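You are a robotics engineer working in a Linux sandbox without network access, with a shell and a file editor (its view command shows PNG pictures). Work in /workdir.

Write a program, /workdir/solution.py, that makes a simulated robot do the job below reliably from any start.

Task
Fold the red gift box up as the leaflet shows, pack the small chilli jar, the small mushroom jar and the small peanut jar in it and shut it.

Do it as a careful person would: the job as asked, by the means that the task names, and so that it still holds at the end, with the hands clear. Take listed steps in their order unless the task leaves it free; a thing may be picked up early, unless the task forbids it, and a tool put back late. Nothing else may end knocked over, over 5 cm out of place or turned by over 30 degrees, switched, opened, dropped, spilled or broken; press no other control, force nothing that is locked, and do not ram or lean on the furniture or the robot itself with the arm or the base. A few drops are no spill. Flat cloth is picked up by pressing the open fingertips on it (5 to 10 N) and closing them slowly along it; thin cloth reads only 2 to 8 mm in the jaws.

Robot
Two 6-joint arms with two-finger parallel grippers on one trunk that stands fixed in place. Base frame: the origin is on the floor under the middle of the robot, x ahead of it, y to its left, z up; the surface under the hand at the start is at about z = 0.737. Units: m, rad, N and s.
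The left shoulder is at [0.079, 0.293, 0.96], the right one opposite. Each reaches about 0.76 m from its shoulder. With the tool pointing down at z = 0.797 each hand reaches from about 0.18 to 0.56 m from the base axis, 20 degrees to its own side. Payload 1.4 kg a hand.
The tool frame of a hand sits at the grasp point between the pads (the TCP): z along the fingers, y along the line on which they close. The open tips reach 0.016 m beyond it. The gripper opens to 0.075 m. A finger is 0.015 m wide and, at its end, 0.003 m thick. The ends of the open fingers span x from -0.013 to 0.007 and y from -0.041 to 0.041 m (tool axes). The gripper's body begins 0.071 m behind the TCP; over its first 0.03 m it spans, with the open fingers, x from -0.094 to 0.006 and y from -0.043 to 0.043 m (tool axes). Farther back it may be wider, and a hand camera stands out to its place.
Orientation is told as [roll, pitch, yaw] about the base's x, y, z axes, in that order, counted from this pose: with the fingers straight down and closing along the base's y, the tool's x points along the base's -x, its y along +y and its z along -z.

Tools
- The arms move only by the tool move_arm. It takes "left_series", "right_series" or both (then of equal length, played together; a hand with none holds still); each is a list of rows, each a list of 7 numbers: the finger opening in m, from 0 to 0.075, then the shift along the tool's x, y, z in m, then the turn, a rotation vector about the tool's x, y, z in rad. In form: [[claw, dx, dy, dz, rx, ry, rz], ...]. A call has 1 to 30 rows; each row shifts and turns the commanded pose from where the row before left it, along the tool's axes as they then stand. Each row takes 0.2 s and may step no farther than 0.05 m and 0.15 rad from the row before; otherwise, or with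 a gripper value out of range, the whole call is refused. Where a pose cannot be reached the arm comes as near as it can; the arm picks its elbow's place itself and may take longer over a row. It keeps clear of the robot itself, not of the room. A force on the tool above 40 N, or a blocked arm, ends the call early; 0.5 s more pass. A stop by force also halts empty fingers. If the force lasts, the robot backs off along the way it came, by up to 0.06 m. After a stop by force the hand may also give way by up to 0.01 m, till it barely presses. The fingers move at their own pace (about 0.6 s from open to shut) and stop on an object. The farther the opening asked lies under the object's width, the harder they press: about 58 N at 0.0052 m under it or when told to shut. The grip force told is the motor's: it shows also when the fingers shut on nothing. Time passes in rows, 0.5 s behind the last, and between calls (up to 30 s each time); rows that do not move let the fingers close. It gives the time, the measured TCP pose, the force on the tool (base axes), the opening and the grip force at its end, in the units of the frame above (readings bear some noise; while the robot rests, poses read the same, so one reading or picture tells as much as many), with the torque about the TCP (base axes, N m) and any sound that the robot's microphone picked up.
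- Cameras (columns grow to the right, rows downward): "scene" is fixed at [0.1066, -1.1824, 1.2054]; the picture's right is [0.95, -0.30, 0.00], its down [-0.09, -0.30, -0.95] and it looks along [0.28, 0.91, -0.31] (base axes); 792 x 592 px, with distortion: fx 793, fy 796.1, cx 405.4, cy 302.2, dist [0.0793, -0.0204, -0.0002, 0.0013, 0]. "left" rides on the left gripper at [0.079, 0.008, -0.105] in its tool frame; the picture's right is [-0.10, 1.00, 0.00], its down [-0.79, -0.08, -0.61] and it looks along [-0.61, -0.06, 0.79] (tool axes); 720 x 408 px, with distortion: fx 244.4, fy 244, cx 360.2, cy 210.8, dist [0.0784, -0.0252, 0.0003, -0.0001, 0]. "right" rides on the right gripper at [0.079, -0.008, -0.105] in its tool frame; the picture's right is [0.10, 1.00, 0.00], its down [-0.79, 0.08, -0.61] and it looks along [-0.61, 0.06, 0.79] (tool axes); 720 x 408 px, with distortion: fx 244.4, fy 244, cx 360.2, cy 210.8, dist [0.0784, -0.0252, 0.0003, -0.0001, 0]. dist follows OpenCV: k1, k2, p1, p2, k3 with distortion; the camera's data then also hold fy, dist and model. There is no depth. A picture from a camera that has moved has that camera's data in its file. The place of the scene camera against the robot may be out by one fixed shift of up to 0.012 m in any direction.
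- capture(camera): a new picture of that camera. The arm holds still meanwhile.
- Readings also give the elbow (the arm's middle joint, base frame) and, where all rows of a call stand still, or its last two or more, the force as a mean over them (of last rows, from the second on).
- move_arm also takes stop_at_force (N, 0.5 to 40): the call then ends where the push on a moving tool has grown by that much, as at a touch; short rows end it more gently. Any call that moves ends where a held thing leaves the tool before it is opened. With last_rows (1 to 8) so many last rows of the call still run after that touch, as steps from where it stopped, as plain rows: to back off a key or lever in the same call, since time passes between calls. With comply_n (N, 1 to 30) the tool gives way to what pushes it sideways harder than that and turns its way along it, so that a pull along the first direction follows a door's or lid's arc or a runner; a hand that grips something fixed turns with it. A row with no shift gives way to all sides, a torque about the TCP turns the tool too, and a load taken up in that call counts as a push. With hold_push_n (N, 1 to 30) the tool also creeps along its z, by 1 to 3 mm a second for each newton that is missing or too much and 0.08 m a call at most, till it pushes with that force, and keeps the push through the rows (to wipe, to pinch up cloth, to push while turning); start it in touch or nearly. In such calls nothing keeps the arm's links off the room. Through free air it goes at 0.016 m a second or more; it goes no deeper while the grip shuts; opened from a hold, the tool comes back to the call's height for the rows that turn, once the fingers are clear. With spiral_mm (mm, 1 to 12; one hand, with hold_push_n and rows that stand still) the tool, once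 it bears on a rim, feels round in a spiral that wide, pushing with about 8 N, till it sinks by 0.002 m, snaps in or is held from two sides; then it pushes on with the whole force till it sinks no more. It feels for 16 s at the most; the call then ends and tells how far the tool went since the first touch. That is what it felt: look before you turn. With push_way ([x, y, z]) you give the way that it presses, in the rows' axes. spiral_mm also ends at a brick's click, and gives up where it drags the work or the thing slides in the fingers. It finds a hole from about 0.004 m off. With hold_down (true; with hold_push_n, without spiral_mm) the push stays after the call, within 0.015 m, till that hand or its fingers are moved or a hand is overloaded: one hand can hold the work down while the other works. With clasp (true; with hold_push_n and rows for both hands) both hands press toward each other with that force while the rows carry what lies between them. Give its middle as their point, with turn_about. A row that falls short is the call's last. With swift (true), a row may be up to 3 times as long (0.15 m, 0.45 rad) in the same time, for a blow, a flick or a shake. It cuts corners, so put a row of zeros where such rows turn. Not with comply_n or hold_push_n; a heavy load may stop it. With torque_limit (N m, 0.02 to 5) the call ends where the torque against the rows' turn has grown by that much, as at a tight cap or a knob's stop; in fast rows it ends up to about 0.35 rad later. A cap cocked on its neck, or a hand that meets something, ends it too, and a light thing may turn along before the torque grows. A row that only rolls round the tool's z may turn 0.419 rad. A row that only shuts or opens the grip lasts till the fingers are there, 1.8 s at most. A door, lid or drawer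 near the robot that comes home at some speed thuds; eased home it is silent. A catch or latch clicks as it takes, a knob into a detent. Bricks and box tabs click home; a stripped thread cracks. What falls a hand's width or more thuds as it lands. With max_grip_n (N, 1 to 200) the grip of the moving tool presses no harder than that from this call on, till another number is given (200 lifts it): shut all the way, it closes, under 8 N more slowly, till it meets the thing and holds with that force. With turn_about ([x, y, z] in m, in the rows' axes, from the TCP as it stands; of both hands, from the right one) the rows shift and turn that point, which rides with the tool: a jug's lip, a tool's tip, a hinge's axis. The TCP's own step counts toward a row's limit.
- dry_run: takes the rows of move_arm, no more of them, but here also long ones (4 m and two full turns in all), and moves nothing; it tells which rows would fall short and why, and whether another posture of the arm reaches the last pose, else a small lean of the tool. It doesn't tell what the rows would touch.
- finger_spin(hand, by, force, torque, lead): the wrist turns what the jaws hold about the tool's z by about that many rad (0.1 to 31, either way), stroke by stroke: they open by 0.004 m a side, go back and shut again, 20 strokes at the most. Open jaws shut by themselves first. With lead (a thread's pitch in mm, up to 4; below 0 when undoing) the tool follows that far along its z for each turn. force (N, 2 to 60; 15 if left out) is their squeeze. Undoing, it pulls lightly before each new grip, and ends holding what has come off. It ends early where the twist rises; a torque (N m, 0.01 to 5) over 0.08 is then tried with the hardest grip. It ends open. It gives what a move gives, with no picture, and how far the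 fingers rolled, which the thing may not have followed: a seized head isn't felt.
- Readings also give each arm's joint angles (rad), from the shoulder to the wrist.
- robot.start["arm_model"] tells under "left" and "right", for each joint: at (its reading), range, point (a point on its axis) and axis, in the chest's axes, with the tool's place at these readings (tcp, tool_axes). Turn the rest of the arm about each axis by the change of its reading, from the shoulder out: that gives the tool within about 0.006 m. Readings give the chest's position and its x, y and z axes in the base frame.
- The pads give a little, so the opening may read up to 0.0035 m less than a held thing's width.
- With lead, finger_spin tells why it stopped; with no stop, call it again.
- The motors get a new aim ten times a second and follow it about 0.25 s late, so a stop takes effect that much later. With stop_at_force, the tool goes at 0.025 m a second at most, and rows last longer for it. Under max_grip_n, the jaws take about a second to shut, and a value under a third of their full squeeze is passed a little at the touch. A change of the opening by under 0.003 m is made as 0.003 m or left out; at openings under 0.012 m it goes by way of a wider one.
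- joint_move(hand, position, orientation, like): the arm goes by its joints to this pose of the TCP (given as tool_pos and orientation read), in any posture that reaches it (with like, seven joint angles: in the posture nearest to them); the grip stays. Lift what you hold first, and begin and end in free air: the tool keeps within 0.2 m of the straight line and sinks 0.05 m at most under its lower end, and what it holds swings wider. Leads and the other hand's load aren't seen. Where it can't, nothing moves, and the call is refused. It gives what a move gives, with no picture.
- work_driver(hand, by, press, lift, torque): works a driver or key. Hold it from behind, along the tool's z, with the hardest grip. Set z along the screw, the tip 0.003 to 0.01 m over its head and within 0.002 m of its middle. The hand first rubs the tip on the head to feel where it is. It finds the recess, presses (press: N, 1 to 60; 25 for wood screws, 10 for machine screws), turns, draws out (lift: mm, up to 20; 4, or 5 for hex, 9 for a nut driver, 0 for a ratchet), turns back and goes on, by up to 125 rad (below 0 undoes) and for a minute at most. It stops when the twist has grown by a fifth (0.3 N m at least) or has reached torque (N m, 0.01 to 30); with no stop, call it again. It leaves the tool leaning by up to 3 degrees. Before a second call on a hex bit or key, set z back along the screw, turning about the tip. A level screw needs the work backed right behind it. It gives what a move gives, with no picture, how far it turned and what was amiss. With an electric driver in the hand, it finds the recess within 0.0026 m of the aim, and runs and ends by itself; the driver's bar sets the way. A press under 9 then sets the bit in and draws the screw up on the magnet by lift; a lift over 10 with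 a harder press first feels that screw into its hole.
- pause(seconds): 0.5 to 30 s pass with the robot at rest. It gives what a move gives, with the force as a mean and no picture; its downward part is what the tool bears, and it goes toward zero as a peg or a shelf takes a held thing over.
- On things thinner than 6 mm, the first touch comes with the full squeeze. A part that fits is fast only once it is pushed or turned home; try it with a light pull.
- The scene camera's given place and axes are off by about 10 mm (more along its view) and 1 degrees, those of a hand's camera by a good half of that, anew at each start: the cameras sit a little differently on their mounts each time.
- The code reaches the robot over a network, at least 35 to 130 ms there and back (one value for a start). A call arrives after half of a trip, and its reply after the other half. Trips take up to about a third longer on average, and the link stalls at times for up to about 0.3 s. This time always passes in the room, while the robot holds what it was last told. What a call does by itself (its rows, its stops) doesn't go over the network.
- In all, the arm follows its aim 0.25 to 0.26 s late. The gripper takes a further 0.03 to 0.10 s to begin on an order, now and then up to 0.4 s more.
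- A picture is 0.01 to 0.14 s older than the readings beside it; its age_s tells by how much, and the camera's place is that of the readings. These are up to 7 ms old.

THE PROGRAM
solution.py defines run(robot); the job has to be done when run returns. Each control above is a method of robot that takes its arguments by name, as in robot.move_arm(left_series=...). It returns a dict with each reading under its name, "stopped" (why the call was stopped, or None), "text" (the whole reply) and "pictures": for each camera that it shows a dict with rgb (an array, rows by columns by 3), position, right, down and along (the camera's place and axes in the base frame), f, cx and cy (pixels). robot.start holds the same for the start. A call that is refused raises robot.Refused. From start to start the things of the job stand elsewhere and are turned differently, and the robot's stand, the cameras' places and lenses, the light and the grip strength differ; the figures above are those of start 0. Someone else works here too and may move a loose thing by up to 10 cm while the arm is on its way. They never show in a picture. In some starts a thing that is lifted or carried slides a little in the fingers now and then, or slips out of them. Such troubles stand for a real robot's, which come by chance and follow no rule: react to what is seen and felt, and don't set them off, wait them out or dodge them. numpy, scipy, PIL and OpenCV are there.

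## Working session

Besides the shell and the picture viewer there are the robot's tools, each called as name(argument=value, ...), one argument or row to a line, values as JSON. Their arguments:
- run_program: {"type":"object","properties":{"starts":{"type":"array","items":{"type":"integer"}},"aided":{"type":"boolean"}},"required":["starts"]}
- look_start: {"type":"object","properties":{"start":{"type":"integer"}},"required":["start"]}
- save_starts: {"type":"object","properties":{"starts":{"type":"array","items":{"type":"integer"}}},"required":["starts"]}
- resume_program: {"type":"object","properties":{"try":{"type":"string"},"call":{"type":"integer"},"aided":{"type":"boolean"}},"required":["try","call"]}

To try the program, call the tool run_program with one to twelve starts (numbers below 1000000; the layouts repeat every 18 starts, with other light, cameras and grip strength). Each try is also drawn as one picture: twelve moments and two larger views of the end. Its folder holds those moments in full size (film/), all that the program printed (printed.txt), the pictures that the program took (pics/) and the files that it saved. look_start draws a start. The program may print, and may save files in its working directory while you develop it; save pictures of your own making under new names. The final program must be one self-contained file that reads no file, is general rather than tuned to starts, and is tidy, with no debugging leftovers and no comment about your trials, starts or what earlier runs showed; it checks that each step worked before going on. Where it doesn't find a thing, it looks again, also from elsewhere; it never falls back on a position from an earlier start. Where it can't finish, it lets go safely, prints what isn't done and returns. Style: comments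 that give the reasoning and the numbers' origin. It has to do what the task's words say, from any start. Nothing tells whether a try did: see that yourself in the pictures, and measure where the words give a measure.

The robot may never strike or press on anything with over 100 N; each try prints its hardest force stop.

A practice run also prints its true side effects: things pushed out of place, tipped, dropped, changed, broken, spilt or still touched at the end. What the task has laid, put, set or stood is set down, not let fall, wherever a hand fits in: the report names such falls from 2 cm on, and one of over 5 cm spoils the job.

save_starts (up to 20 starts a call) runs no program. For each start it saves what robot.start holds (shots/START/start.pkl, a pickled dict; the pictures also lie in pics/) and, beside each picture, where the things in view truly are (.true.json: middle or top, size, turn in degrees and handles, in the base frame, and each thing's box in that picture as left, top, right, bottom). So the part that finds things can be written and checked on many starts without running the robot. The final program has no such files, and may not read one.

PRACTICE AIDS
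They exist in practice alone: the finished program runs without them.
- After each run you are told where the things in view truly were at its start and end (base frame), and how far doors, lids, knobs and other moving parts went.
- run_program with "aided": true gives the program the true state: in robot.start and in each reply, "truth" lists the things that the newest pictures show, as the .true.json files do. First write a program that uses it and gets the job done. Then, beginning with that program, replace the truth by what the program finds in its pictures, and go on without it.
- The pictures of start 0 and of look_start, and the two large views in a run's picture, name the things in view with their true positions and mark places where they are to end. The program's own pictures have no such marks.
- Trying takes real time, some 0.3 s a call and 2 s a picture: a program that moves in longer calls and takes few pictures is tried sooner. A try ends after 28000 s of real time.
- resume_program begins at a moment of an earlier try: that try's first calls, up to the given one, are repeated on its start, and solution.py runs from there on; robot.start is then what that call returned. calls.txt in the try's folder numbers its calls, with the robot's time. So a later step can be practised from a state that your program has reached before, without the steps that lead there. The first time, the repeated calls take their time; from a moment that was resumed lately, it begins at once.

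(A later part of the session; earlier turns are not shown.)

```bash
cd /workdir && cat src/a_base.py src/b_arm.py
```

```text
"""Folds the red gift box as its leaflet shows, packs the three jars and shuts the lid.

Lengths are in mm, forces in N and the angles of creases and of the hand in degrees; only the
calls to the robot use m and rad.
"""
from dataclasses import dataclass, field, replace

import cv2
import numpy as np
from scipy.ndimage import map_coordinates
from scipy.optimize import least_squares
from scipy.spatial.transform import Rotation

X, Y, Z = np.eye(3)
MIRROR = np.diag([1.0, -1.0, 1.0])
DOWN = np.diag([-1.0, 1.0, -1.0])  # the tool's axes at roll = pitch = yaw = 0
TABLE_GUESS = 740.0  # the table lies within about 10 mm of this; the cameras give the rest


class Failed(Exception):
    """A step could not be done; the text says which."""


def vec(*values):
    return np.array(values, float)


def unit(v):
    return v / np.maximum(np.linalg.norm(v, axis=-1, keepdims=True), 1e-9)


def turn(rotation_vector):
    return cv2.Rodrigues(np.asarray(rotation_vector, float))[0]


def turn_vector(matrix):
    return Rotation.from_matrix(matrix).as_rotvec()


def about(axis, degrees):
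    return turn(axis * np.radians(degrees))


def sin(degrees):
    return np.sin(np.radians(degrees))


def cos(degrees):
    return np.cos(np.radians(degrees))


def hand(ahead=0.0, left=0.0, spin=0.0, yaw=0.0):
    """Tool axes: the hand is spun about its fingers, these are swung from straight down toward
    +y (left) and then toward +x (ahead), and the whole is turned about the vertical."""
    return about(Z, yaw) @ about(Y, -ahead) @ about(X, left) @ about(Z, spin) @ DOWN
from a_base import *
# ------------------------------------------------------------------------------------------
# The arms
# ------------------------------------------------------------------------------------------

OPEN = 75.0
TIP = vec(1, 0, 16)  # the middle of the shut fingers' ends, in the tool frame
PALM = vec(6, 0, -63)  # the edge of the gripper's body between the fingers, on the camera's side
JOINTS = [0, 1, 3, 4, 5, 6]  # of the seven angles that are told, the third never moves
# Measured by pressing on the table and comparing the joints' aims, readings and torques.
GIVE = vec(10, 5, 12, 12, 14, 10) / 100  # the links yield this much more than the motors read
STIFFNESS = vec(80, 80, 80, 10, 10, 10) * 1e3 / (1 + GIVE)  # N mm / rad
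FRICTION = vec(300, 800, 500, 200, 100, 60)  # N mm
# The elbow and the wrist sag under the hand's weight by this many rad per mm that the hand
# stands out from them; the motors' readings do not show it, the hand's camera does.
SAG = vec(0, 0.7, 2.2, 7.0, 0, 0) * 1e-5
# How far an arm may differ from its readings at a start (one standard deviation): joint zeros,
# then shift and turn of the arm's foot, then shift and turn of the camera on its mount.
ERROR_SIZES = np.r_[[0.015] * 3, [0.05] * 3, [8] * 3, [0.008] * 3, [5] * 3, [0.01] * 3]


@dataclass
class Aim:
    """Where a point of the tool is to be, and with what force it is to bear on the work."""
    at: np.ndarray
    axes: np.ndarray
    grip: float = 0.0
    point: np.ndarray = field(default_factory=lambda: TIP)
    load: np.ndarray = field(default_factory=lambda: np.zeros(3))  # expected; the place counts
    press: np.ndarray = None  # kept; along it the tool goes wherever the work lets it
    folds: dict = field(default_factory=dict)  # the angles to which it bends creases

    def moved(self, shift, **changes):
        return replace(self, at=self.at + shift, **changes)


class Arm:
    """One arm's geometry, its errors as the cameras found them, and what it was last told."""

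    def __init__(self, start, name):
        self.name = name
        self.side = 1 if name == 'left' else -1
        model = start['arm_model'][name]
        chest, origin = np.array(start['chest axes']).T, np.array(start['chest position'])
        self.zero = np.array(model['at'])[JOINTS]
        self.limits = np.array(model['range'])[JOINTS].T
        self.points = (np.array(model['point'])[JOINTS] @ chest.T + origin) * 1e3
        self.axes = unit(np.array(model['axis'])[JOINTS] @ chest.T)
        self.tcp = (chest @ model['tcp'] + origin) * 1e3
        self.tool = Rotation.from_matrix(chest @ np.array(model['tool_axes']).T).as_matrix()
        self.errors = np.zeros(len(ERROR_SIZES))
        self.told = self.zero
        self.read(start)
        self.grip = self.width
        self.forget_aim()
        place, axes = self.chain(self.q)[:2]
        centre, view = camera_of(start['pictures'][name])
        self.mount = axes.T @ (centre - place), axes.T @ view

    def read(self, reply):
        """Takes the joint angles from the tool's pose, which is told with more digits."""
        place = np.array(reply[self.name + '_tool_pos']) * 1e3
        axes = Rotation.from_euler('xyz', reply[self.name + '_orientation']).as_matrix() @ DOWN
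        seed = np.array(reply[self.name + '_joint angles'])[JOINTS]
        self.motors = self.invert(self.chain, place, axes, seed, margin=-0.2)[0]
        self.q = self.motors - GIVE * (self.told - self.motors)
        self.width = reply[self.name + '_gripper_width'] * 1e3

    def forget_aim(self):
        self.told = self.goal = self.q = self.motors
        self.trim = np.zeros(6)
        place, axes = self.pose(self.q)[:2]
        self.aim = Aim(place + axes @ TIP, axes, self.grip)

    def chain(self, q):
        """The tool's place and axes and the joints' points and axes, as the robot reckons."""
        axes, shift = np.eye(3), np.zeros(3)
        points, lines = np.empty((2, 6, 3))
        for i in range(6):
            points[i], lines[i] = axes @ self.points[i] + shift, axes @ self.axes[i]
            axes = axes @ turn(self.axes[i] * (q[i] - self.zero[i]))
            shift = points[i] - axes @ self.points[i]
        return axes @ self.tcp + shift, axes @ self.tool, points, lines

    def pose(self, q, errors=None):
        """The same as chain, but where the tool truly is at these readings."""
        errors = self.errors if errors is None else errors
        place, axes, points, lines = self.chain(q)
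        lever = place + axes @ vec(-40, 0, -90) - points  # to the middle of the hand
        sag = SAG * (lines[:, 1] * lever[:, 0] - lines[:, 0] * lever[:, 1])
        place, axes, points, lines = self.chain(q + errors[:6] + sag)
        tilt, foot = turn(errors[9:12]), self.points[0]
        return (foot + errors[6:9] + tilt @ (place - foot), tilt @ axes,
                points + errors[6:9], lines)

    def invert(self, forward, place, axes, q, margin=0.02):
        """Joint angles for a pose, and by how many mm they miss it (1 rad counts as 200 mm)."""
        for _ in range(40):
            now, now_axes, points, lines = forward(q)
            miss = np.r_[place - now, 200 * turn_vector(axes @ now_axes.T)]
            if np.linalg.norm(miss) < 0.05:
                break
            jacobian = np.vstack([np.cross(lines, now - points).T, 200 * lines.T])
            step = jacobian.T @ np.linalg.solve(jacobian @ jacobian.T + 10 * np.eye(6), miss)
            step *= min(1, 0.4 / np.abs(step).max())
            q = np.clip(q + step, self.limits[0] + margin, self.limits[1] - margin)
        return q, np.linalg.norm(miss)

    def solve(self, aim, seed=None):
        seed = self.zero if seed is None else seed
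        return self.invert(self.pose, aim.at - aim.axes @ aim.point, aim.axes, seed)

    def where(self, point=None):
        place, axes = self.pose(self.q)[:2]
        return place + axes @ (self.aim.point if point is None else point)

    def levers(self, q, point):
        """Each joint's torque for each newton along x, y and z at a point of the tool."""
        place, axes, points, lines = self.pose(q)
        return np.cross(lines, place + axes @ point - points)

    def force_of(self, stretch):
        """The force at the aimed point that best explains a stretch of the soft joints."""
        levers = self.levers(self.q, self.aim.point) / FRICTION[:, None]
        return np.linalg.lstsq(levers, stretch * STIFFNESS / FRICTION, rcond=None)[0]

    def force(self):
        """What the tool now exerts, to within the joints' friction: 1 N across, 3 N upright."""
        return self.force_of(self.told - self.q)

    def stretch(self, force):
        return self.levers(self.goal, self.aim.point) @ force / STIFFNESS

    def plan(self, aim, step, straight):
        """Joint aims, one for each row, from the last aim to this one.

        The wrist gives way by 7 mm for each newton, so the joints are aimed beyond their goal
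        by as much as the force will push them back."""
        first, before, lead = self.goal, self.aim, self.told - self.goal
        goal, miss = self.solve(aim, first if straight else None)
        if miss > 12:
            raise Failed(f'the {self.name} hand does not reach {np.round(aim.at)}')
        self.goal, self.aim = goal, aim
        new_lead = self.trim + self.stretch(aim.load + (0 if aim.press is None else aim.press))
        origin = before.at + before.axes @ (aim.point - before.point)
        swing = turn_vector(aim.axes @ before.axes.T)
        count = int(max(np.linalg.norm(aim.at - origin) / step,
                        np.abs(goal + new_lead - self.told).max() / 0.12)) + 1
        path, q = [], first
        for share in np.arange(1, count) / count:
            if straight:
                q = self.solve(replace(aim, at=origin + share * (aim.at - origin),
                                       axes=turn(share * swing) @ before.axes), q)[0]
            else:
                q = first + share * (goal - first)
            path.append(q + lead + share * (new_lead - lead))
        path = np.clip(path + [goal + new_lead], self.limits[0] + 0.01, self.limits[1] - 0.01)
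        self.told = path[-1]
        return [(q, aim.grip) for q in path]

    def learn(self, most):
        """Adds what the arm fell short by to its later aims, up to a force of `most`."""
        goal, aim = self.goal, self.aim
        if aim.press is not None:
            way = unit(aim.press)
            goal = self.solve(aim.moved(way * (way @ (self.where() - aim.at))), goal)[0]
        self.trim = self.trim + 0.8 * (goal - self.q)
        if aim.press is not None:
            self.trim -= self.stretch(way * (way @ self.force_of(self.trim)))
        self.trim *= min(1, most / (np.linalg.norm(self.force_of(self.trim)) + 1e-9))
        self.trim = np.clip(self.trim, -0.25, 0.25)

    def miss(self):
        off = self.where() - self.aim.at
        if self.aim.press is not None:
            off -= unit(self.aim.press) * (unit(self.aim.press) @ off)
        return np.linalg.norm(off)


def camera_of(picture):
    axes = np.array([picture['right'], picture['down'], picture['along']]).T
    return np.array(picture['position']) * 1e3, Rotation.from_matrix(axes).as_matrix()


def rows_along(paths, wait):
    """The rows of move_arm that lead each arm along its list of (joint aims, opening)."""
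    rows = {arm: [] for arm in paths}
    for i in range(1, max(map(len, paths.values())) + wait):
        legs = {}
        for arm, path in paths.items():
            (q0, _), (q1, grip) = path[min(i - 1, len(path) - 1)], path[min(i, len(path) - 1)]
            (p0, axes0), (p1, axes1) = arm.chain(q0)[:2], arm.chain(q1)[:2]
            legs[arm] = grip, axes0.T @ (p1 - p0), turn_vector(axes0.T @ axes1)
        # A row may step 50 mm and 0.15 rad.
        parts = int(max(max(np.linalg.norm(shift) / 49, np.linalg.norm(swing) / 0.148)
                        for _, shift, swing in legs.values())) + 1
        for arm, (grip, shift, swing) in legs.items():
            for k in range(parts):
                own = turn(swing * k / parts).T @ shift / parts
                rows[arm].append(np.r_[grip / 1e3, own / 1e3, swing / parts].tolist())
    return rows


class Rig:
    """Moves the two arms."""

    def __init__(self, robot):
        self.robot = robot
        self.left, self.right = self.arms = [Arm(robot.start, name) for name in ('left', 'right')]
        self.heard = ''

    def move(self, aims, step=30.0, straight=True, wait=0, **options):
        """Takes each arm in `aims` through its aim or list of aims, `step` mm to the row."""
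        paths = {}
        for arm, wanted in aims.items():
            paths[arm] = [(arm.told, arm.grip)]
        before = {arm: (arm.told, arm.goal, arm.aim) for arm in aims}
        try:
            for arm, wanted in aims.items():
                for aim in wanted if isinstance(wanted, list) else [wanted]:
                    paths[arm] += arm.plan(aim, step, straight)
        except Failed:
            for arm in aims:
                arm.told, arm.goal, arm.aim = before[arm]
            raise
        if not self.play(rows_along(paths, wait), options):
            # Card that gives way between the fingers ends a call; the move goes on from there.
            self.aim_anew()
            self.play(rows_along({arm: [(arm.told, arm.aim.grip)] for arm in aims}, 3 + wait), {})

    def aim_anew(self):
        """A stop makes the robot forget both hands' aims, from which all rows count. This tells
        it them again, outright."""
        for arm in self.arms:
            place, axes = arm.chain(arm.told)[:2]
            reply = self.robot.joint_move(
                hand=arm.name, position=(place / 1e3).tolist(), like=np.insert(arm.told, 2, 0).tolist(),
                orientation=Rotation.from_matrix(axes @ DOWN).as_euler('xyz').tolist())
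            arm.read(reply)

    def play(self, rows, options):
        """Returns False if the call ended because something left the fingers."""
        for first in range(0, len(next(iter(rows.values()))), 30):
            series = {arm.name + '_series': own[first:first + 30] for arm, own in rows.items()}
            reply = self.robot.move_arm(**series, **options)
            for arm in self.arms:
                arm.read(reply)
            for arm in rows:
                arm.grip = series[arm.name + '_series'][-1][0] * 1e3
            lines = reply['text'].split('\n')
            self.heard += ' '.join(line for line in lines if 'sound' in line or 'heard' in line)
            why = reply['stopped'] or ' '.join(line for line in lines if 'out of reach' in line)
            if 'left the tool' in why:
                return False
            if why:
                for arm in rows:
                    arm.forget_aim()
                raise Failed('a move ended early: ' + why)
        return True

    def settle(self, *arms, within=1.0, most=6.0, tries=4):
        """Corrects the arms till they are at their aims; returns the largest miss that is left."""
        for _ in range(tries):
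            off = [arm for arm in arms if arm.miss() > within]
            if not off:
                break
            for arm in off:
                arm.learn(most)
            self.move({arm: arm.aim for arm in off})
        return max(arm.miss() for arm in arms)

    def follow(self, paths, most=6.0, step=12.0):
        """Leads the arms from aim to aim, and makes up at each for what the last fell short."""
        for aims in zip(*paths.values()):
            self.move(dict(zip(paths, aims)), step)
            for arm in paths:
                arm.learn(most)

    def fly(self, aims, straight=False):
        """A quick move through free air, where earlier corrections no longer apply."""
        for arm in aims:
            arm.trim = np.zeros(6)
        self.move(aims, 45.0, straight)
```

```bash
cd /workdir && cat src/c_box.py src/d_see.py
```

```text
from b_arm import *
# ------------------------------------------------------------------------------------------
# The box. Its frame: the origin on the table under the middle of the floor, x toward the lid,
# y to the left. All sizes are measured on rectified hand-camera pictures of the flat blank.
# ------------------------------------------------------------------------------------------

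CARD = 3.0  # thickness; the creases lie halfway up


@dataclass
class Panel:
    parent: str
    way: np.ndarray  # from its crease outward, in the flat blank
    crease: float  # how far along `way` the crease lies
    corners: np.ndarray  # of its outline in the flat blank, from the crease round to the crease

    @property
    def moment(self):
        """A crease yields at about 1 N mm for each mm of its length."""
        return np.linalg.norm(self.corners[0] - self.corners[-1])


def make_panels():
    def both(half):
        return half + [(x, -y) for x, y in reversed(half)]

    panels = {
        'front wall': (None, -X, 61.5, both([(-61.5, 99.8), (-126.4, 99.8), (-126.4, 11),
                                             (-118, 7), (-115.5, 2)])),
        'back wall': (None, X, 61.5, both([(61.5, 99.8), (126.5, 99.8)])),
        'lid': ('back wall', X, 126.5, both([(126.5, 92.3), (246.4, 92.3)])),
        'flap': ('lid', X, 246.4, both([(246.4, 87.4), (286, 87.4), (294, 84.8), (302, 77),
                                        (304.7, 68)])),
    }
    for name, side in (('left', 1), ('right', -1)):
        ear = [(63.5, 99.8), (64, 154), (68, 157.8), (108.9, 157.8), (122.4, 132.5), (124.4, 99.8)]
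        for part, parent, crease, corners in (
                ('front ear', 'front wall', 99.8, [(-x, y) for x, y in ear]),
                ('back ear', 'back wall', 99.8, ear),
                ('outer wall', None, 103.3, [(-62.5, 103.3), (-62.5, 168.2), (62.5, 168.2),
                                             (62.5, 103.3)]),
                ('wall top', name + ' outer wall', 168.2, [(-58.9, 168.2), (-58.7, 175.1),
                                                           (58.7, 175.1), (58.9, 168.2)]),
                ('inner wall', name + ' wall top', 175.1, [(-58.7, 175.1), (-56, 238.7),
                                                           (56, 238.7), (58.7, 175.1)]),
                ('lid wing', 'lid', 92.3, [(129, 92.3), (132.8, 107), (141.2, 119.3),
                                           (156.8, 133.7), (179.8, 148), (220.3, 148),
                                           (239.7, 92.3)])):
            panels[f'{name} {part}'] = parent, side * Y, crease, [(x, side * y) for x, y in corners]
    return {name: Panel(*panel[:3], np.array(panel[3], float)) for name, panel in panels.items()}


PANELS = make_panels()
FLOOR = np.array([(-61.5, -103.3), (-61.5, 103.3), (61.5, 103.3), (61.5, -103.3)])


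class Box:
    """Where the box stands and how far each crease is folded."""

    def __init__(self, x, y, z, yaw):
        self.origin, self.yaw = vec(x, y, z), yaw
        self.angles = dict.fromkeys(PANELS, 0.0)

    @property
    def axes(self):
        return about(Z, self.yaw)

    def world(self, points):
        return self.origin + np.asarray(points, float) @ self.axes.T

    def own(self, points):
        return (points - self.origin) @ self.axes

    def folded(self, name, angles=None):
        """The turn and shift that take a panel from the flat blank to where it is in the box."""
        if name is None:
            return np.eye(3), np.zeros(3)
        angles = {**self.angles, **(angles or {})}
        panel = PANELS[name]
        axes, shift = self.folded(panel.parent, angles)
        pivot = panel.way * panel.crease + Z * CARD / 2
        own = axes @ about(np.cross(panel.way, Z), angles[name])
        return own, axes @ pivot + shift - own @ pivot

    def aim(self, at, axes, grip=0.0, point=TIP, load=(0, 0, 0), press=None, mirror=False,
            folds=()):
        """An aim given in the box's frame; mirrored, it is the same for the other side."""
        flip = MIRROR if mirror else np.eye(3)
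        frame = self.axes @ flip
        return Aim(self.origin + frame @ at, frame @ axes @ flip, grip, flip @ point, frame @ load,
                   None if press is None else frame @ press, swapped(dict(folds), mirror))


def swapped(angles, mirror=True):
    """The same angles for the creases on the other side."""
    other = {'left': 'right', 'right': 'left'} if mirror else {}
    return {' '.join(other.get(word, word) for word in name.split()): angle
            for name, angle in angles.items()}


def inside(corners, points, margin=0.0):
    """Which of the 2D points lie in the convex hull of the corners, grown by the margin."""
    hull = cv2.convexHull(corners.astype(np.float32))[:, 0]
    along = unit(np.roll(hull, -1, 0) - hull)
    outward = np.c_[along[:, 1], -along[:, 0]]
    return (points @ outward.T - (hull * outward).sum(1)).max(-1) < margin


def edge_points(corners, spacing=5.0):
    """Points along an open outline, clear of its corners, and the outward normals there."""
    points, normals = [], []
    for a, b in zip(corners[:-1], corners[1:]):
        length = np.linalg.norm(b - a)
        if length < 12:
            continue
        along = (b - a) / length
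        normal = vec(along[1], -along[0])
        normal *= np.sign(normal @ (a - corners.mean(0)))
        for distance in np.linspace(3, length - 3, int(length / spacing)):
            points.append(a + along * distance)
            normals.append(normal)
    return np.reshape(points, (-1, 2)), np.reshape(normals, (-1, 2))


def blank_outline():
    """Points on the upper edge of the flat blank, where it borders on the table."""
    points, normals = map(np.vstack, zip(*[edge_points(p.corners) for p in PANELS.values()]))
    free = ~np.any([inside(p.corners, points + 5 * normals, 1.0) for p in PANELS.values()], 0)
    on_tab = (np.abs(points[:, 1]) > 238) & (np.abs(np.abs(points[:, 0]) - 32) < 14)
    free &= ~on_tab
    return (np.c_[points[free], np.full(free.sum(), CARD)],
            np.c_[normals[free], np.zeros(free.sum())])


OUTLINE, OUTLINE_NORMALS = blank_outline()


def finger(side, grip):
    """The middle of one open finger's end; `side` is the sign of the tool's y."""
    return TIP + side * (grip / 2 + 1.5) * Y


def against(box, name, spot, angles, axes, grip=0.0, side=0, gap=0.0, load=0.0, mirror=False):
    """The aim at which a fingertip touches a panel's outer face when the creases stand at
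    `angles`. `spot` is the place on the flat blank, `side` the finger, or 0 for both shut."""
    own, shift = box.folded(name, {**swapped(box.angles, mirror), **angles})
    normal = own[:, 2]
    reach = np.abs(normal @ axes) @ (6, 1.5 if side else 3, 0)  # half the fingertip's size
    return box.aim(own @ vec(*spot, 0) + shift - (reach + gap) * normal, axes, grip,
                   finger(side, grip), load * normal, mirror=mirror, folds=angles)
from c_box import *
# ------------------------------------------------------------------------------------------
# Seeing the flat blank, and finding the arms' errors by it
# ------------------------------------------------------------------------------------------


class View:
    """A picture with the place that it was taken from."""

    def __init__(self, picture, arm=None):
        self.rgb, self.arm = picture['rgb'], arm
        self.focal, self.middle = vec(picture['f'], picture['fy']), vec(picture['cx'], picture['cy'])
        self.distortion = picture['dist']
        self.q = arm.q if arm else None
        self.camera = self.camera_with(arm.errors) if arm else camera_of(picture)

    def mount_with(self, errors):
        return self.arm.mount[0] + errors[12:15], turn(errors[15:18]) @ self.arm.mount[1]

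    def camera_with(self, errors):
        place, axes = self.arm.pose(self.q, errors)[:2]
        centre, view = self.mount_with(errors)
        return place + axes @ centre, axes @ view

    def project(self, points, camera=None):
        """The points' pixels, and which of them lie in the picture."""
        centre, axes = camera or self.camera
        own = (points - centre) @ axes
        x, y = (own[..., i] / np.maximum(own[..., 2], 1.0) for i in (0, 1))
        k1, k2, p1, p2, k3 = self.distortion
        square = np.minimum(x * x + y * y, 2.8)  # farther out the lens model folds back
        gain = 1 + square * (k1 + square * (k2 + square * k3))
        pixels = np.stack([x * gain + 2 * p1 * x * y + p2 * (square + 2 * x * x),
                           y * gain + 2 * p2 * x * y + p1 * (square + 2 * y * y)], -1)
        pixels = pixels * self.focal + self.middle
        within = np.all((pixels > 4) & (pixels < np.array(self.rgb.shape[1::-1]) - 5), -1)
        return pixels, within & (own[..., 2] > 20) & (square < 2.8)


def sample(image, pixels):
    return map_coordinates(image, [pixels[..., 1], pixels[..., 0]], order=1, mode='nearest')


def redness(rgb):
    """Above 0.4 on the card under any light, below 0.2 on the table and the fingers."""
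    rgb = cv2.GaussianBlur(rgb.astype(np.float32), (0, 0), 0.8)
    return (rgb[..., 0] - rgb[..., 1]) / (rgb[..., 0] + 15)


def search_blank(view, table):
    """The rough place of the flat blank: its shape is slid and turned over the picture as seen
    from above. Dark pixels are the robot's, and count neither for nor against."""
    cell, reach = 8.0, 42
    xs, ys = np.arange(-250, 950, cell), np.arange(-700, 700, cell)
    ground = np.stack(np.broadcast_arrays(xs[None], ys[:, None], table + CARD), -1)
    pixels, within = view.project(ground)
    red = sample(redness(view.rgb), pixels) > 0.35
    bright = sample(view.rgb[..., 1], pixels) > 90
    votes = (within * (1.0 * red - (bright & ~red))).astype(np.float32)
    best = (-np.inf,)
    for yaw in range(-60, 61, 4):
        shape = np.zeros((2 * reach + 1,) * 2, np.float32)
        for corners in [FLOOR] + [panel.corners for panel in PANELS.values()]:
            cells = corners @ about(Z, yaw)[:2, :2].T / cell + reach
            cv2.fillPoly(shape, [np.round(cells).astype(np.int32)], 1.0)
        shape = 2 * shape - cv2.dilate(shape, np.ones((5, 5)))
        _, score, _, (i, j) = cv2.minMaxLoc(cv2.matchTemplate(votes, shape, cv2.TM_CCORR))
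        best = max(best, (score, xs[i + reach], ys[j + reach], yaw))
    return Box(best[1], best[2], table, best[3])


def sight_blank(view, box):
    """Fits the blank's outline to the picture's edges, beginning where `box` lies.

    Returns the camera's place and axes in the box's frame with the weights that say how well
    they are known, or None if the outline does not fit."""
    centre, axes = box.own(view.camera[0]), box.axes.T @ view.camera[1]
    rgb = cv2.GaussianBlur(view.rgb.astype(np.float32), (0, 0), 0.8)
    red, green = rgb[..., 0] - rgb[..., 1], rgb[..., 1]
    along = np.cross(OUTLINE_NORMALS, Z)
    for reach in (24, 16, 10, 6, 4, 3, 3):  # pixels to either side of the outline
        pixels, found = view.project(OUTLINE, (centre, axes))
        normals = unit(view.project(OUTLINE + along, (centre, axes))[0] - pixels)[:, ::-1] * (1, -1)
        offsets = np.arange(-reach - 5, reach + 5.1, 0.5)
        lines = pixels[:, None] + normals[:, None] * offsets[:, None]
        reds, greens = sample(red, lines), sample(green, lines)
        # An edge of the blank is a drop in red with the bright table beyond it.
        drop = ((reds[:, 8:-12] - reds[:, 12:-8]) * (greens[:, 20:] > 80)
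                * (reds[:, 20:] < 0.45 * reds[:, :-20]))
        peak, index = drop[:, 1:-1].argmax(1) + 1, np.arange(len(drop))
        a, b, c = (drop[index, peak + k] for k in (-1, 0, 1))
        found &= b > 25
        fine = np.clip(0.25 * (a - c) / np.minimum(a - 2 * b + c, -1e-6), -0.5, 0.5)
        edges = pixels + normals * (offsets[peak + 10] + fine)[:, None]

        def misses(change):
            camera = centre + change[:3], turn(change[3:]) @ axes
            return ((edges - view.project(OUTLINE, camera)[0]) * normals).sum(1) * found

        for width in (reach, reach / 5, reach / 5, reach / 5):
            miss = misses(np.zeros(6))
            jacobian = np.stack([(miss - misses(d)) / 1e-4 for d in np.eye(6) * 1e-4], 1)
            weighted = jacobian.T / (1 + (miss / width) ** 2)
            known = weighted @ jacobian + np.diag([20.0 ** -2] * 3 + [0.1 ** -2] * 3)
            change = np.linalg.solve(known, weighted @ miss)
            centre, axes = centre + change[:3], turn(change[3:]) @ axes
    good = found & (np.abs(miss) < 1.0)
    if good.sum() < 70 or good.sum() < 0.8 * found.sum():
        return None
    # The joints' play adds 0.5 mm and 1.5 mrad to what the picture leaves open.
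    spread = np.linalg.inv(known) + np.diag([0.5] * 3 + [0.0015] * 3) ** 2
    return centre, axes, np.linalg.cholesky(np.linalg.inv(spread)).T


def fingertip_pixels(views):
    """The ends of the open fingers: they stay dark in the red channel while all else changes."""
    (left, top), zoom = np.round(views[0].middle - (110, 60)).astype(int), 4
    patch = np.percentile([view.rgb[top:top + 90, left:left + 220, 0] for view in views], 75, 0)
    patch = cv2.resize(patch.astype(np.float32), None, fx=zoom, fy=zoom,
                       interpolation=cv2.INTER_CUBIC)
    tips = []
    for first in (0, 110 * zoom):
        half = patch[:, first:first + 110 * zoom]
        dark = half < np.percentile(half, [3, 60]).mean()
        _, labels, stats, _ = cv2.connectedComponentsWithStats(dark.astype(np.uint8))
        rows, columns = np.nonzero(labels == 1 + stats[1:, cv2.CC_STAT_AREA].argmax())
        end = rows < rows.min() + 10
        tips.append((vec(columns[end].mean() + first, rows[end].mean()) + 0.5) / zoom - 0.5)
    return np.array(tips) + (left, top)


# The points of the open fingers that fingertip_pixels marks, in the tool frame.
FINGERTIPS = np.array([(5.7, -39.1, 13.6), (5.7, 39.1, 13.6)])


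def calibrate(arms, rounds):
    """Finds the arms' errors, the table's height and the blank's place in each round of
    sightings. A round is a list of (view, sighting), taken while the blank lay still.

    Returns the blank of the last round and that round's worst misfit, in standard deviations."""
    tips = {}
    for arm in arms:
        views = [view for sights in rounds for view, _ in sights if view.arm is arm]
        tips[arm] = views[0], fingertip_pixels(views)
    count = len(ERROR_SIZES)
    guess = [arm.errors / ERROR_SIZES for arm in arms] + [[TABLE_GUESS]]
    for (view, (centre, axes, _)), *_ in rounds:
        frame = view.camera[1] @ axes.T
        guess.append([*(view.camera[0] - frame @ centre)[:2],
                      np.degrees(np.arctan2(frame[1, 0], frame[0, 0]))])

    def unpack(values):
        errors = dict(zip(arms, values[:2 * count].reshape(2, count) * ERROR_SIZES))
        places = values[2 * count + 1:].reshape(-1, 3)
        return errors, [Box(x, y, values[2 * count], yaw) for x, y, yaw in places]

    def misfits(values):
        errors, boxes = unpack(values)
        parts = [values[:2 * count]]
        for arm, (view, pixels) in tips.items():
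            off = view.project(FINGERTIPS, view.mount_with(errors[arm]))[0] - pixels
            parts.append(off.ravel() / 0.3)
        for box, sights in zip(boxes, rounds):
            for view, (centre, axes, weights) in sights:
                place, frame = view.camera_with(errors[view.arm])
                parts.append(weights @ np.r_[centre - box.own(place),
                                             turn_vector(axes @ frame.T @ box.axes)])
        return np.concatenate(parts)

    fit = least_squares(misfits, np.concatenate(guess), max_nfev=5)
    errors, boxes = unpack(fit.x)
    for arm in arms:
        arm.errors = errors[arm]
    return boxes[-1], np.abs(fit.fun[-6 * len(rounds[-1]):]).max()
```

```bash
cd /workdir && cat src/e_steps.py
```

```text
from d_see import *


class Job(Rig):
    def __init__(self, robot):
        super().__init__(robot)
        self.box = None
        self.rounds = []

    def note(self, *a, **k):
        pass

    def look(self, arm):
        return View(self.robot.capture(camera=arm.name)['pictures'][arm.name], arm)

    def survey(self):
        sights = []
        frame = Box(340, 0, TABLE_GUESS, 0)
        for at, axes in (((0, -130, 170), hand(5, 0, 0)), ((0, -150, 130), hand(0, 45, 0)),
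                         ((-10, -165, 130), hand(15, 0, 80))) if not self.rounds else (((-50, -170, 50), hand(0, 20, 85)), ((0, -110, 60), hand(25, 0, 0)), ((130, -150, 40), hand(0, 5, 0)), ((80, -130, 70), hand(0, 60, 0))):
            self.fly({arm: frame.aim(at, axes, OPEN, mirror=arm.side > 0) for arm in self.arms})
            for arm in self.arms:
                view = self.look(arm)
                sight = sight_blank(view, search_blank(view, TABLE_GUESS))
                if sight:
                    sights.append((view, sight))
        self.rounds.append(sights)
        self.box, worst = calibrate(self.arms, self.rounds)
        print('survey', len(sights), worst)
        self.rest()

    def rest(self, *arms):
        frame = Box(320, 0, TABLE_GUESS, 0)
        self.fly({arm: frame.aim((0, -250, 170), hand(0, 10, 30), OPEN, mirror=arm.side > 0)
                  for arm in arms or self.arms})

    def hop(self, aims, height=110):
        """Takes the hands up, over the box's walls and down to their aims."""
        def raised(aim):
            return aim.moved(max(self.box.origin[2] + height - aim.at[2], 0) * Z)
        self.fly({arm: raised(arm.aim) for arm in aims}, True)
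        self.fly({arm: raised(aim) for arm, aim in aims.items()})
        self.fly(aims, True)

    def bear_on(self, aims, force, height=50):
        self.fly({arm: aim.moved(-height * aim.axes[:, 2]) for arm, aim in aims.items()})
        self.move({arm: aim.moved(3 * Z) for arm, aim in aims.items()})
        self.move({arm: [replace(aim, press=-3 * Z), replace(aim, press=-force * Z)] for arm, aim in aims.items()})

    def let_up(self, *arms, height=50):
        for arm in arms:
            arm.trim = np.zeros(6)
        here = {arm: replace(arm.aim, at=arm.where(), press=None, load=np.zeros(3)) for arm in arms}
        self.move({arm: [aim, aim.moved(8 * Z), aim.moved(8 * Z - height * aim.axes[:, 2])] for arm, aim in here.items()})

    def slide(self, spots, x):
        box = self.box
        self.bear_on({arm: box.aim(*spot) for arm, spot in spots.items()}, 8)
        goal = Box(x, 0, box.origin[2], 0)
        count = int(max(np.linalg.norm(goal.origin - box.origin) / 20, abs(box.yaw) / 8)) + 1
        ways = [Box(*(box.origin + s * (goal.origin - box.origin)), box.yaw * (1 - s)) for s in np.arange(1, count + 1) / count]
        for b in ways:
            self.follow({arm: [b.aim(*spot, press=-8 * Z)] for arm, spot in spots.items()}, step=15)
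            box.origin, box.yaw = b.origin, b.yaw
        self.settle(*spots, within=3)
        self.note('slid')
        box.origin, box.yaw = goal.origin, 0
        self.let_up(*spots)

    def centre(self):
        self.slide({arm: ((20, arm.side * 135, 3), hand(5)) for arm in self.arms}, 275)

    def pry(self, arm, name, spot, axes, side, angle, force, grip=60):
        box, panel, mirror = self.box, PANELS[name], arm.side > 0
        length = vec(*spot, 0) @ panel.way - panel.crease
        foot = vec(*spot, 0) - length * panel.way
        point = finger(side, grip)

        def at(degrees, out=0, up=0, push=0, down=0):
            way = panel.way * cos(degrees) + Z * sin(degrees)
            lift = (Z * cos(degrees) - panel.way * sin(degrees)) * panel.moment / length + 1.5 * Z
            return box.aim(foot + (length + out) * way + up * Z, axes, grip, point, lift * min(1, degrees / 12),
                           press=-push * way - down * Z if push or down else None, mirror=mirror)
        self.fly({arm: at(0, 6, 35)})
        self.move({arm: at(0, 5, 5)})
        self.settle(arm)
        self.move({arm: at(0, 4, 0, down=3)})
        self.note('down')
        arm.trim = np.zeros(6)
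        self.move({arm: at(0, -2, push=force, down=3)}, wait=1)
        self.note('push')
        foot += box.own(arm.where()) * (1, -arm.side, 1) - vec(*spot, 0)
        for part in (np.arange(0, 8, 1.0), np.arange(8, 20, 2.0), np.linspace(20, angle, 6)):
            self.move({arm: [at(a, push=force) for a in part]}, step=3.5)
            self.note('pry %d' % part[-1])
        self.move({arm: [at(angle / 2, push=force / 2), replace(at(angle / 2, 12), load=np.zeros(3))]})

    def pry_wing(self):
        self.bear_on({self.left: self.box.aim((190, 65, 3), hand(12, -5, -20), 50)}, 22)
        self.pry(self.right, 'right lid wing', (200, -148), hand(0, 8), -1, 40, 6)
        self.let_up(self.left)

    def raise_back(self):
        box, arm = self.box, self.right
        self.bear_on({self.left: box.aim((-28, 80, 3), hand(0, -35, -90), 50)}, 25)

        def low(x, y, z=4.5):
            return box.aim((x, y, z), hand(0, 66), OPEN, finger(-1, OPEN))
        self.fly({arm: low(175, -165, 60)})
        self.move({arm: low(175, -158, 5)})
        self.settle(arm)
        self.follow({arm: [low(175, -143), low(172, -128), low(168, -113), low(163, -100, 6)]})
        self.note('under')

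        def at(t, y=-85, r=92, gap=0):
            return against(box, 'back wall', (61.5 + r, y), {'back wall': t}, hand(0, 68, 0.6 * t), OPEN, -1, gap, load=0 if gap else 2.3)
        for t in (10, 25, 42, 60, 75, 88):
            self.follow({arm: [at(t)]})
        self.note('back %d' % t)
        arm.trim = np.zeros(6)
        self.move({arm: [at(65, gap=3), at(38, gap=10), at(38, -170, gap=15)]})
        self.let_up(self.left, height=10)
        self.rest(arm)

    def shift(self, x):
        self.rest()
        self.slide({arm: ((-20, arm.side * 195, 3), hand(0)) for arm in self.arms}, x)

    def flip_back(self):
        box, arm = self.box, self.right
        self.bear_on({self.left: box.aim((0, 210, 3), hand(0, -35, -90), OPEN)}, 28, 30)

        def at(t, lean, r, y=-75, gap=0):
            load = 0 if gap else np.clip((t - 40) / 50, 0, 1) * 200 / r
            return against(box, 'lid', (61.5 + r, y), {'back wall': t, 'lid': load * (r - 65) / 13}, hand(np.clip(52 - t / 2, 0, 30), lean), gap=gap, load=load)
        t0 = box.angles['back wall']
        self.fly({arm: at(t0, 72, 130, -180, 25)})
        self.move({arm: at(t0, 72, 130, gap=25)})
        for t, lean, r in ((t0 + 5, 74, 130), (62, 74, 124), (85, 70, 118), (105, 65, 114), (122, 60, 110), (137, 55, 105)):
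            self.follow({arm: [at(t, lean, r)]})
            self.note('back %d' % t)
        self.settle(arm, within=2)
        self.note('set')
        arm.trim = np.zeros(6)
        self.move({arm: [at(110, 60, 105, gap=1), at(80, 70, 105, gap=1), at(62, 72, 105, gap=12), at(62, 72, 105, -180, 12)]}, 20)
        self.let_up(self.left, height=30)
        self.rest()

    def pry_front(self):
        self.bear_on({self.left: self.box.aim((-15, 55, 3), hand(0, -40, -90), 65)}, 30, 30)
        self.pry(self.right, 'right front ear', (-82, -157.8), hand(0, 9, -2.5), -1, 60, 5)

    def lift_front(self):
        box, arm = self.box, self.right

        def at(t, e, back=0, grip=0):
            folds = {'front wall': t, 'right front ear': e}
            own, shift = box.folded('right front ear', folds)
            return box.aim(own @ vec(-96, -131, 1.5) + shift, own @ hand(0, 90, 0, back / 4 - 20), grip, TIP + back * Z, folds=folds)
        self.move({arm: [arm.aim.moved(25 * Z, press=None), at(0, 38, 50, 30)]})
        self.follow({arm: [at(0, 35, 34, 30), at(0, 35, 2, 30)]})
        self.note('around')
        self.move({arm: at(0, 35)}, wait=3)
        self.note('shut')
        self.let_up(self.left)
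        self.rest(self.left)
        for t, e in ((10, 45), (34, 48), (58, 48)):
            self.follow({arm: [at(t, e)]})
            self.note('lift %d' % t)
        self.settle(arm)

    def flip_front(self):
        box, arm = self.box, self.left
        goal = Box(360, 0, box.origin[2], 0)

        def at(box, t, back=0, grip=0):
            own, shift = box.folded('front wall', {'front wall': t})
            return box.aim(own @ vec(-103, -88, 1.5) + shift, own @ hand(0, 90, 180, -36), grip, TIP + back * Z, mirror=True, folds={'front wall': t})
        self.hop({arm: at(box, 58, 70, 40)})
        self.follow({arm: [at(box, 58, 35, 40), at(box, 58, 0, 40)]})
        self.move({arm: at(box, 58)}, wait=3)
        self.note('pinched')
        other = replace(self.right.aim, grip=30)
        self.move({self.right: other}, wait=2)
        self.move({self.right: replace(other, point=TIP + 38 * Z, folds={})})
        self.note('alone')
        self.fly({self.right: self.right.aim.moved(vec(0, -60, 60))}, True)
        self.rest(self.right)
        self.follow({arm: [at(goal, 80)]})
        box.origin, box.yaw = goal.origin, 0
        for t in (100, 120, 137):
            self.follow({arm: [at(goal, t)]})
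            self.note('front %d' % t)
        self.settle(arm)
        self.note('set')
        arm.trim = np.zeros(6)
        self.follow({arm: [at(goal, 105), at(goal, 70)]})
        self.settle(arm)
        self.move({arm: at(goal, 70, 0, 30)}, wait=2)
        self.move({arm: at(goal, 70, 70, 30)})

    def fold_ears(self, arm):
        box, mirror = self.box, arm.side > 0
        other = self.right if mirror else self.left
        hold = box.aim((0, 165, 3), hand(0, -35, -90), OPEN, mirror=mirror)
        self.hop({other: hold.moved(-30 * hold.axes[:, 2])})
        self.bear_on({other: hold}, 28, 30)
        for wall, way in (('front', -1), ('back', 1)):
            rest = box.angles[wall + ' wall']

            def at(e, gap=0, out=44):
                folds = {f'right {wall} ear': e, wall + ' wall': rest + (0 if gap > 5 else np.interp(e, (90, 150), (8, -6)))}
                pose = [np.interp(e, (0, 90, 125, 175), values) for values in (((60, 60, 51, 48), (22, 22, 78, 95), (0, -33, -42, -45)) if way > 0 else ((51, 51, 51, 45), (90,) * 4, (0, 0, 0, 10)))]
                return against(box, f'right {wall} ear', (way * 87, -99.8 - out), folds, hand(0, *pose), gap=gap, load=0 if gap else 1.4, mirror=mirror)
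            e0 = box.angles[f'{arm.name} {wall} ear']
            if wall == 'front':
                self.hop({arm: at(e0, 22, 70)})
            else:
                self.move({arm: [at(45, 22, 95), at(e0, 22, 75)]})
            self.move({arm: at(e0, 22)})
            for e in (30, 60, 90, 120, 150, 176):
                self.follow({arm: [at(e)]}, 3)
                self.note('ear %d' % e)
            arm.trim = np.zeros(6)
            self.move({arm: [at(150, 1), at(120, 1), at(95, 3), at(78, 15)]}, 20)
        self.let_up(other, height=20)

    def draw_back(self):
        box, arm = self.box, self.right

        def at(t, back=0, grip=0):
            folds = {'back wall': t, 'right back ear': 90}
            own, shift = box.folded('right back ear', folds)
            return box.aim(own @ vec(100, -130, 1.5) + shift, hand(t - 40), grip, TIP + back * Z, folds=folds)
        t0 = box.angles['back wall']
        self.hop({arm: at(t0, 45, 35)})
        self.follow({arm: [at(t0, 20, 35), at(t0, 0, 35)]})
        self.settle(arm)
        self.move({arm: at(t0)}, wait=3)
        self.note('drawn %.1f' % arm.width)
        self.follow({arm: [at((t0 + 85) / 2), at(85)]})
        self.settle(arm)
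        self.note('drawn')

    def draw_front(self):
        box, arm = self.box, self.left

        def at(t, up=0, press=None):
            folds = {'front wall': t, 'right front ear': 90}
            own, shift = box.folded('right front ear', folds)
            spot = own @ vec(-122.7, -128, 1.5) + shift
            return box.aim(spot + up * Z, hand(47), 30, PALM, press=press, mirror=True, folds=folds)
        t0 = box.angles['front wall']
        self.hop({arm: at(t0, 65)}, 150)
        self.follow({arm: [at(t0, 30), at(t0, 6), at(t0, -1)]})
        self.move({arm: [at(t0, press=-force * Z) for force in (2, 4, 10)]})
        self.note('drawn')
        self.follow({arm: [at(t, press=-10 * Z) for t in (80, 97)]}, 1.5)
        self.note('drawn')
        back = replace(arm.aim, at=arm.where() - 6.5 * box.axes[:, 0], press=box.axes @ (-2.5, 0, -10))
        arm.trim = np.zeros(6)
        self.move({arm: back})
        self.note('drawn')
        self.settle(arm, most=3)
        self.note('drawn')
        self.move({arm: replace(back, grip=0)}, wait=3)
        arm.trim = np.zeros(6)
        self.note('drawn %.1f' % arm.width)
        self.move({self.right: replace(self.right.aim, grip=35)}, wait=2)
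        self.move({arm: replace(arm.aim, at=arm.where(), press=-18 * Z), self.right: replace(self.right.aim, point=TIP + 55 * Z, folds={})})
        self.rest(self.right)

    def pry_side(self, arm):
        self.pry(arm, 'right wall top', (-38, -238.7), hand(0, 9, -2.5), -1, 68, 4)

    def raise_side(self, arm):
        box, mirror = self.box, arm.side > 0

        def at(outer, top, r, lean, grip=0, gap=0):
            folds = {'right outer wall': outer, 'right wall top': top, 'right inner wall': 8}
            return against(box, 'right inner wall', (5, -175.1 - r), folds, about(X, lean) @ hand(outer * 0.4), grip, 1, gap, 0 if gap else 1.3, mirror)
        low = box.aim((5, -250, 6), hand(0, 52), mirror=mirror)
        self.move({arm: [replace(arm.aim, at=low.at + 70 * Z), low.moved(50 * Z), low]})
        for aim in (at(0, 0, 42, 52), at(15, 24, 44, 50), at(40, 25, 46, 42), at(65, 25, 46, 30, 50), at(86, 27, 46, 22, 55)):
            self.follow({arm: [aim]}, 3)
            self.note('raise')

    def roll_side(self, arm):
        box, mirror = self.box, arm.side > 0

        def at(top, inner, lean, load, r=50):
            folds = {'right outer wall': 90, 'right wall top': top, 'right inner wall': inner}
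            own, shift = box.folded('right inner wall', folds)
            y, z = (own @ vec(0, -175.1 - r, 0) + shift - (0, -104.8, 67))[1:]
            grip = min(y / cos(lean) if lean > 0 else y * cos(lean) + z * sin(lean), 58)
            return against(box, 'right inner wall', (5, -175.1 - r), folds, about(X, lean) @ hand(35), max(grip, 55 * (inner < 15)), 1, 0, load, mirror)
        for aim in (at(60, 10, 20, 2, 48), at(88, 12, 18, 2, 48), at(92, 35, 8, 1), at(94, 52, -6, 0), at(94, 64, -14, 0)):
            self.follow({arm: [aim]}, 2)
            self.note('roll %.1f %.1f' % (aim.grip, arm.width))
        self.move({arm: [at(90, 73, -14, 1), at(85, 82, -14, 1), at(80, 90, -14, 1), at(76, 98, -13, 1), at(74, 102, -11, 1), at(72, 106, -9, 0)]}, 4, wait=1)
        self.note('roll %.1f' % arm.width)

    def seat_side(self, arm):
        box, mirror = self.box, arm.side > 0
        arm.trim = np.zeros(6)
        self.heard = ''
        self.move({arm: box.aim((-35, -99.8, 74), hand(43), 0, PALM, mirror=mirror)}, 4, wait=4, max_grip_n=6)
        self.note('seat shut %.1f' % arm.width)
        for force in (12, 23):
            self.move({arm: box.aim((-35, -99.8, 65), hand(47), 0, PALM, press=-force * Z, mirror=mirror)}, wait=1)
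            self.note('seat %.1f' % arm.width)
        print(self.heard)
        self.move({arm: replace(arm.aim, press=-15 * Z)}, wait=1, max_grip_n=200)

    def unclamp(self, arm):
        arm.trim = np.zeros(6)
        aim = replace(arm.aim, at=arm.where(), press=None)
        self.move({arm: aim})
        self.move({arm: replace(aim, grip=30)}, wait=2)
        self.move({arm: arm.aim.moved(vec(-35, 0, 70))})

    def pack(self, arm, name, spot, pitch=35):
        box = self.box
        jar = self.find_jar(name)
        way = jar - arm.points[0]
        grasp = Aim(vec(*jar[:2], box.origin[2] + 27), hand(pitch, yaw=np.degrees(np.arctan2(way[1], way[0]))), OPEN, vec(-3, 0, 0))
        self.hop({arm: grasp.moved(-60 * grasp.axes[:, 2])})
        self.follow({arm: [grasp.moved(-30 * grasp.axes[:, 2]), grasp]})
        self.settle(arm, within=2)
        grasp = replace(grasp, grip=0)
        self.move({arm: grasp}, wait=3)
        height = arm.where()[2] - box.origin[2]
        self.note('jar %.1f' % arm.width)
        self.move({arm: grasp.moved(30 * Z - 20 * unit(way))})
        goal = box.aim((*spot, CARD + height), hand(pitch), 0, grasp.point)
        gate = box.aim((-15, arm.side * 230, 115), hand(pitch), 0, grasp.point)
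        self.fly({arm: [grasp.moved(85 * Z - 50 * unit(way)), gate, goal.moved(80 * Z - 10 * X)]}, True)
        self.settle(arm, within=2)
        self.note('jar over')
        self.follow({arm: [goal.moved(35 * Z), goal.moved(6 * Z)]})
        self.move({arm: [goal, replace(goal, press=-3 * Z)]}, 4)
        self.note('jar down')
        goal = replace(goal, grip=arm.width + 9)
        self.move({arm: replace(goal, grip=0)})
        self.move({arm: goal}, wait=2)
        self.move({arm: [goal.moved(65 * Z - 10 * X), replace(gate, grip=OPEN)]})

    def clamp_front(self, arm):
        box = self.box

        def at(back, grip):
            return box.aim((-63, -40, 44), hand(0, 56, 90), grip, TIP + back * Z, mirror=arm.side > 0)
        self.fly({arm: at(130, 25)})
        self.follow({arm: [at(50, 25), at(0, 25)]}, step=25)
        self.move({arm: at(0, 0)}, wait=3)
        arm.trim = np.zeros(6)
        self.move({arm: replace(arm.aim, press=-15 * Z)})
        self.note('clamp %.1f' % arm.width)

    def release(self, arm):
        arm.trim = np.zeros(6)
        aim = replace(arm.aim, at=arm.where(), press=None)
        self.move({arm: aim})
        self.move({arm: replace(aim, grip=25)}, wait=2)
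        self.move({arm: arm.aim.moved(-130 * aim.axes[:, 2], folds={})})

    def crease_flap(self):
        box, arm = self.box, self.right

        def at(f, lid, back=0, grip=0, load=0):
            folds = {'flap': f, 'lid': lid}
            own, shift = box.folded('flap', folds)
            return box.aim(own @ vec(282, -72, 1.5) + shift, own @ hand(0, 90, 0, 22), grip, TIP + back * Z,
                           -load * box.folded('lid', folds)[0][:, 2], folds=folds)
        self.fly({arm: at(0, 0, 60, 50)})
        self.follow({arm: [at(0, 0, 30, 50), at(0, 0, 0, 50)]})
        self.move({arm: at(0, 0)}, wait=3)
        self.note('flap %.1f' % arm.width)
        for f, lid in ((35, -8), (70, -18), (101, -24)):
            self.follow({arm: [at(f, lid, load=3)]})
            self.note('flap %d' % f)
        self.settle(arm, within=3)
        self.note('flap')
        arm.trim = np.zeros(6)
        self.move({arm: [at(80, -16, load=1.5), at(48, -4)]})
        self.move({arm: at(48, -4, 0, 25)}, wait=2)
        self.move({arm: at(48, -4, 100, 25)})

    def crease_wings(self):
        box = self.box
        lid = box.angles['lid']

        def pinch(w, back=0, grip=0):
            folds = {'right lid wing': w}
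            own, shift = box.folded('right lid wing', folds)
            return {arm: [box.aim(own @ vec(180, -120, 1.5) + shift, own @ hand(0, 90, 0, np.interp(w, (0, 70), (26, 12))), grip, TIP + back * Z, mirror=arm.side > 0, folds=folds)] for arm in self.arms}
        self.fly(pinch(12, 55, 50))
        self.follow(pinch(8, 0, 50))
        self.move(pinch(8), wait=3)
        self.note('wing %.1f %.1f' % (self.left.width, self.right.width))
        for w in (50, 98):
            self.follow(pinch(w))
        self.note('wing')
        self.move(pinch(48))
        self.move(pinch(48, 0, 20), wait=2)
        self.move(pinch(48, 45, 20))

    def squeeze_wing(self, arm):
        box = self.box

        def at(w, gap=0, out=36):
            axes = hand(0, np.interp(w - gap, (30, 75), (66, 72)), 90 + box.angles['lid'])
            return against(box, 'right lid wing', (194, -92.3 - out), {'right lid wing': w}, axes, out * sin(w) + 20, 1, gap, 0 if gap else 2.8, arm.side > 0)
        self.fly({arm: at(48, 18, 68)}, True)
        self.follow({arm: [at(48, 10)]})
        for w in (75, 105, 135):
            self.follow({arm: [at(w)]}, 3)
            self.note('wing %d' % w)
        self.move({arm: replace(at(175, 0.1, 30), grip=0, point=finger(-arm.side, 6))}, 8, wait=3)
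        self.note('wing %.1f' % arm.width)
        arm.trim = np.zeros(6)
        self.move({arm: at(135, 1)}, wait=1)
        self.move({arm: [at(110, 1), at(90, 5), at(85, 50)]}, 20)

    def tuck(self):
        box, arm = self.box, self.right

        def spots(lid, flap, gap=0):
            folds = {'back wall': 91, 'lid': lid, 'flap': flap}
            return [own @ vec(246.4 + out, 0, -gap) + shift for name, out in (('flap', 30), ('lid', -28)) for own, shift in [box.folded(name, folds)]], folds

        def push(lid, flap, gap=0):
            (front, _), folds = spots(lid, flap, gap)
            return box.aim(front, hand(np.interp(lid, (0, 45), (15, -6)), 25, 90), 56, vec(7, 28, 16), box.folded('lid', folds)[0] @ vec(-4, 0, 1) * (not gap), folds=folds)

        def fork(lid, flap, tight=1.5):
            (front, rear), folds = spots(lid, flap)
            span = rear - front
            return box.aim((front + rear) / 2, hand(np.degrees(np.arctan2(span[2], span[0])), 25, 90), np.linalg.norm(span) - tight, vec(7, 0, 16), vec(1.5, 0, -3.3), folds=folds)
        l0, f0 = box.angles['lid'], box.angles['flap']
        self.fly({arm: push(l0, f0, 30).moved(-150 * Y)})
        self.follow({arm: [push(l0, f0, 30), push(l0, f0, 4)]}, step=30)
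        self.move({arm: [push(l0 + 10, 78), push(24, 80), push(45, 78)]}, 10)
        self.note('tuck')
        for lid, flap in ((46, 80), (50, 95), (53, 110)):
            self.follow({arm: [fork(lid, flap)]}, 2)
            self.note('tuck %.1f %.1f' % (arm.aim.grip, arm.width))
        for lid, flap in ((62, 110), (70, 108)):
            self.follow({arm: [fork(lid, flap)]}, 2)
            self.note('tuck')
        arm.trim = np.zeros(6)
        for lid in (76, 92):
            own, shift = box.folded('lid', {'lid': lid})
            self.move({arm: [box.aim(own @ vec(222, 0, 0) + shift, hand(6, 25, 90), 70, vec(7, -35, 16), -4 * Z, folds={'lid': lid, 'flap': 90})]}, 8)
            self.note('tuck')
        self.move({arm: replace(arm.aim, press=-12 * Z)})
        self.note('tuck')
        self.let_up(arm)
        self.note('tuck')
        self.rest()
```

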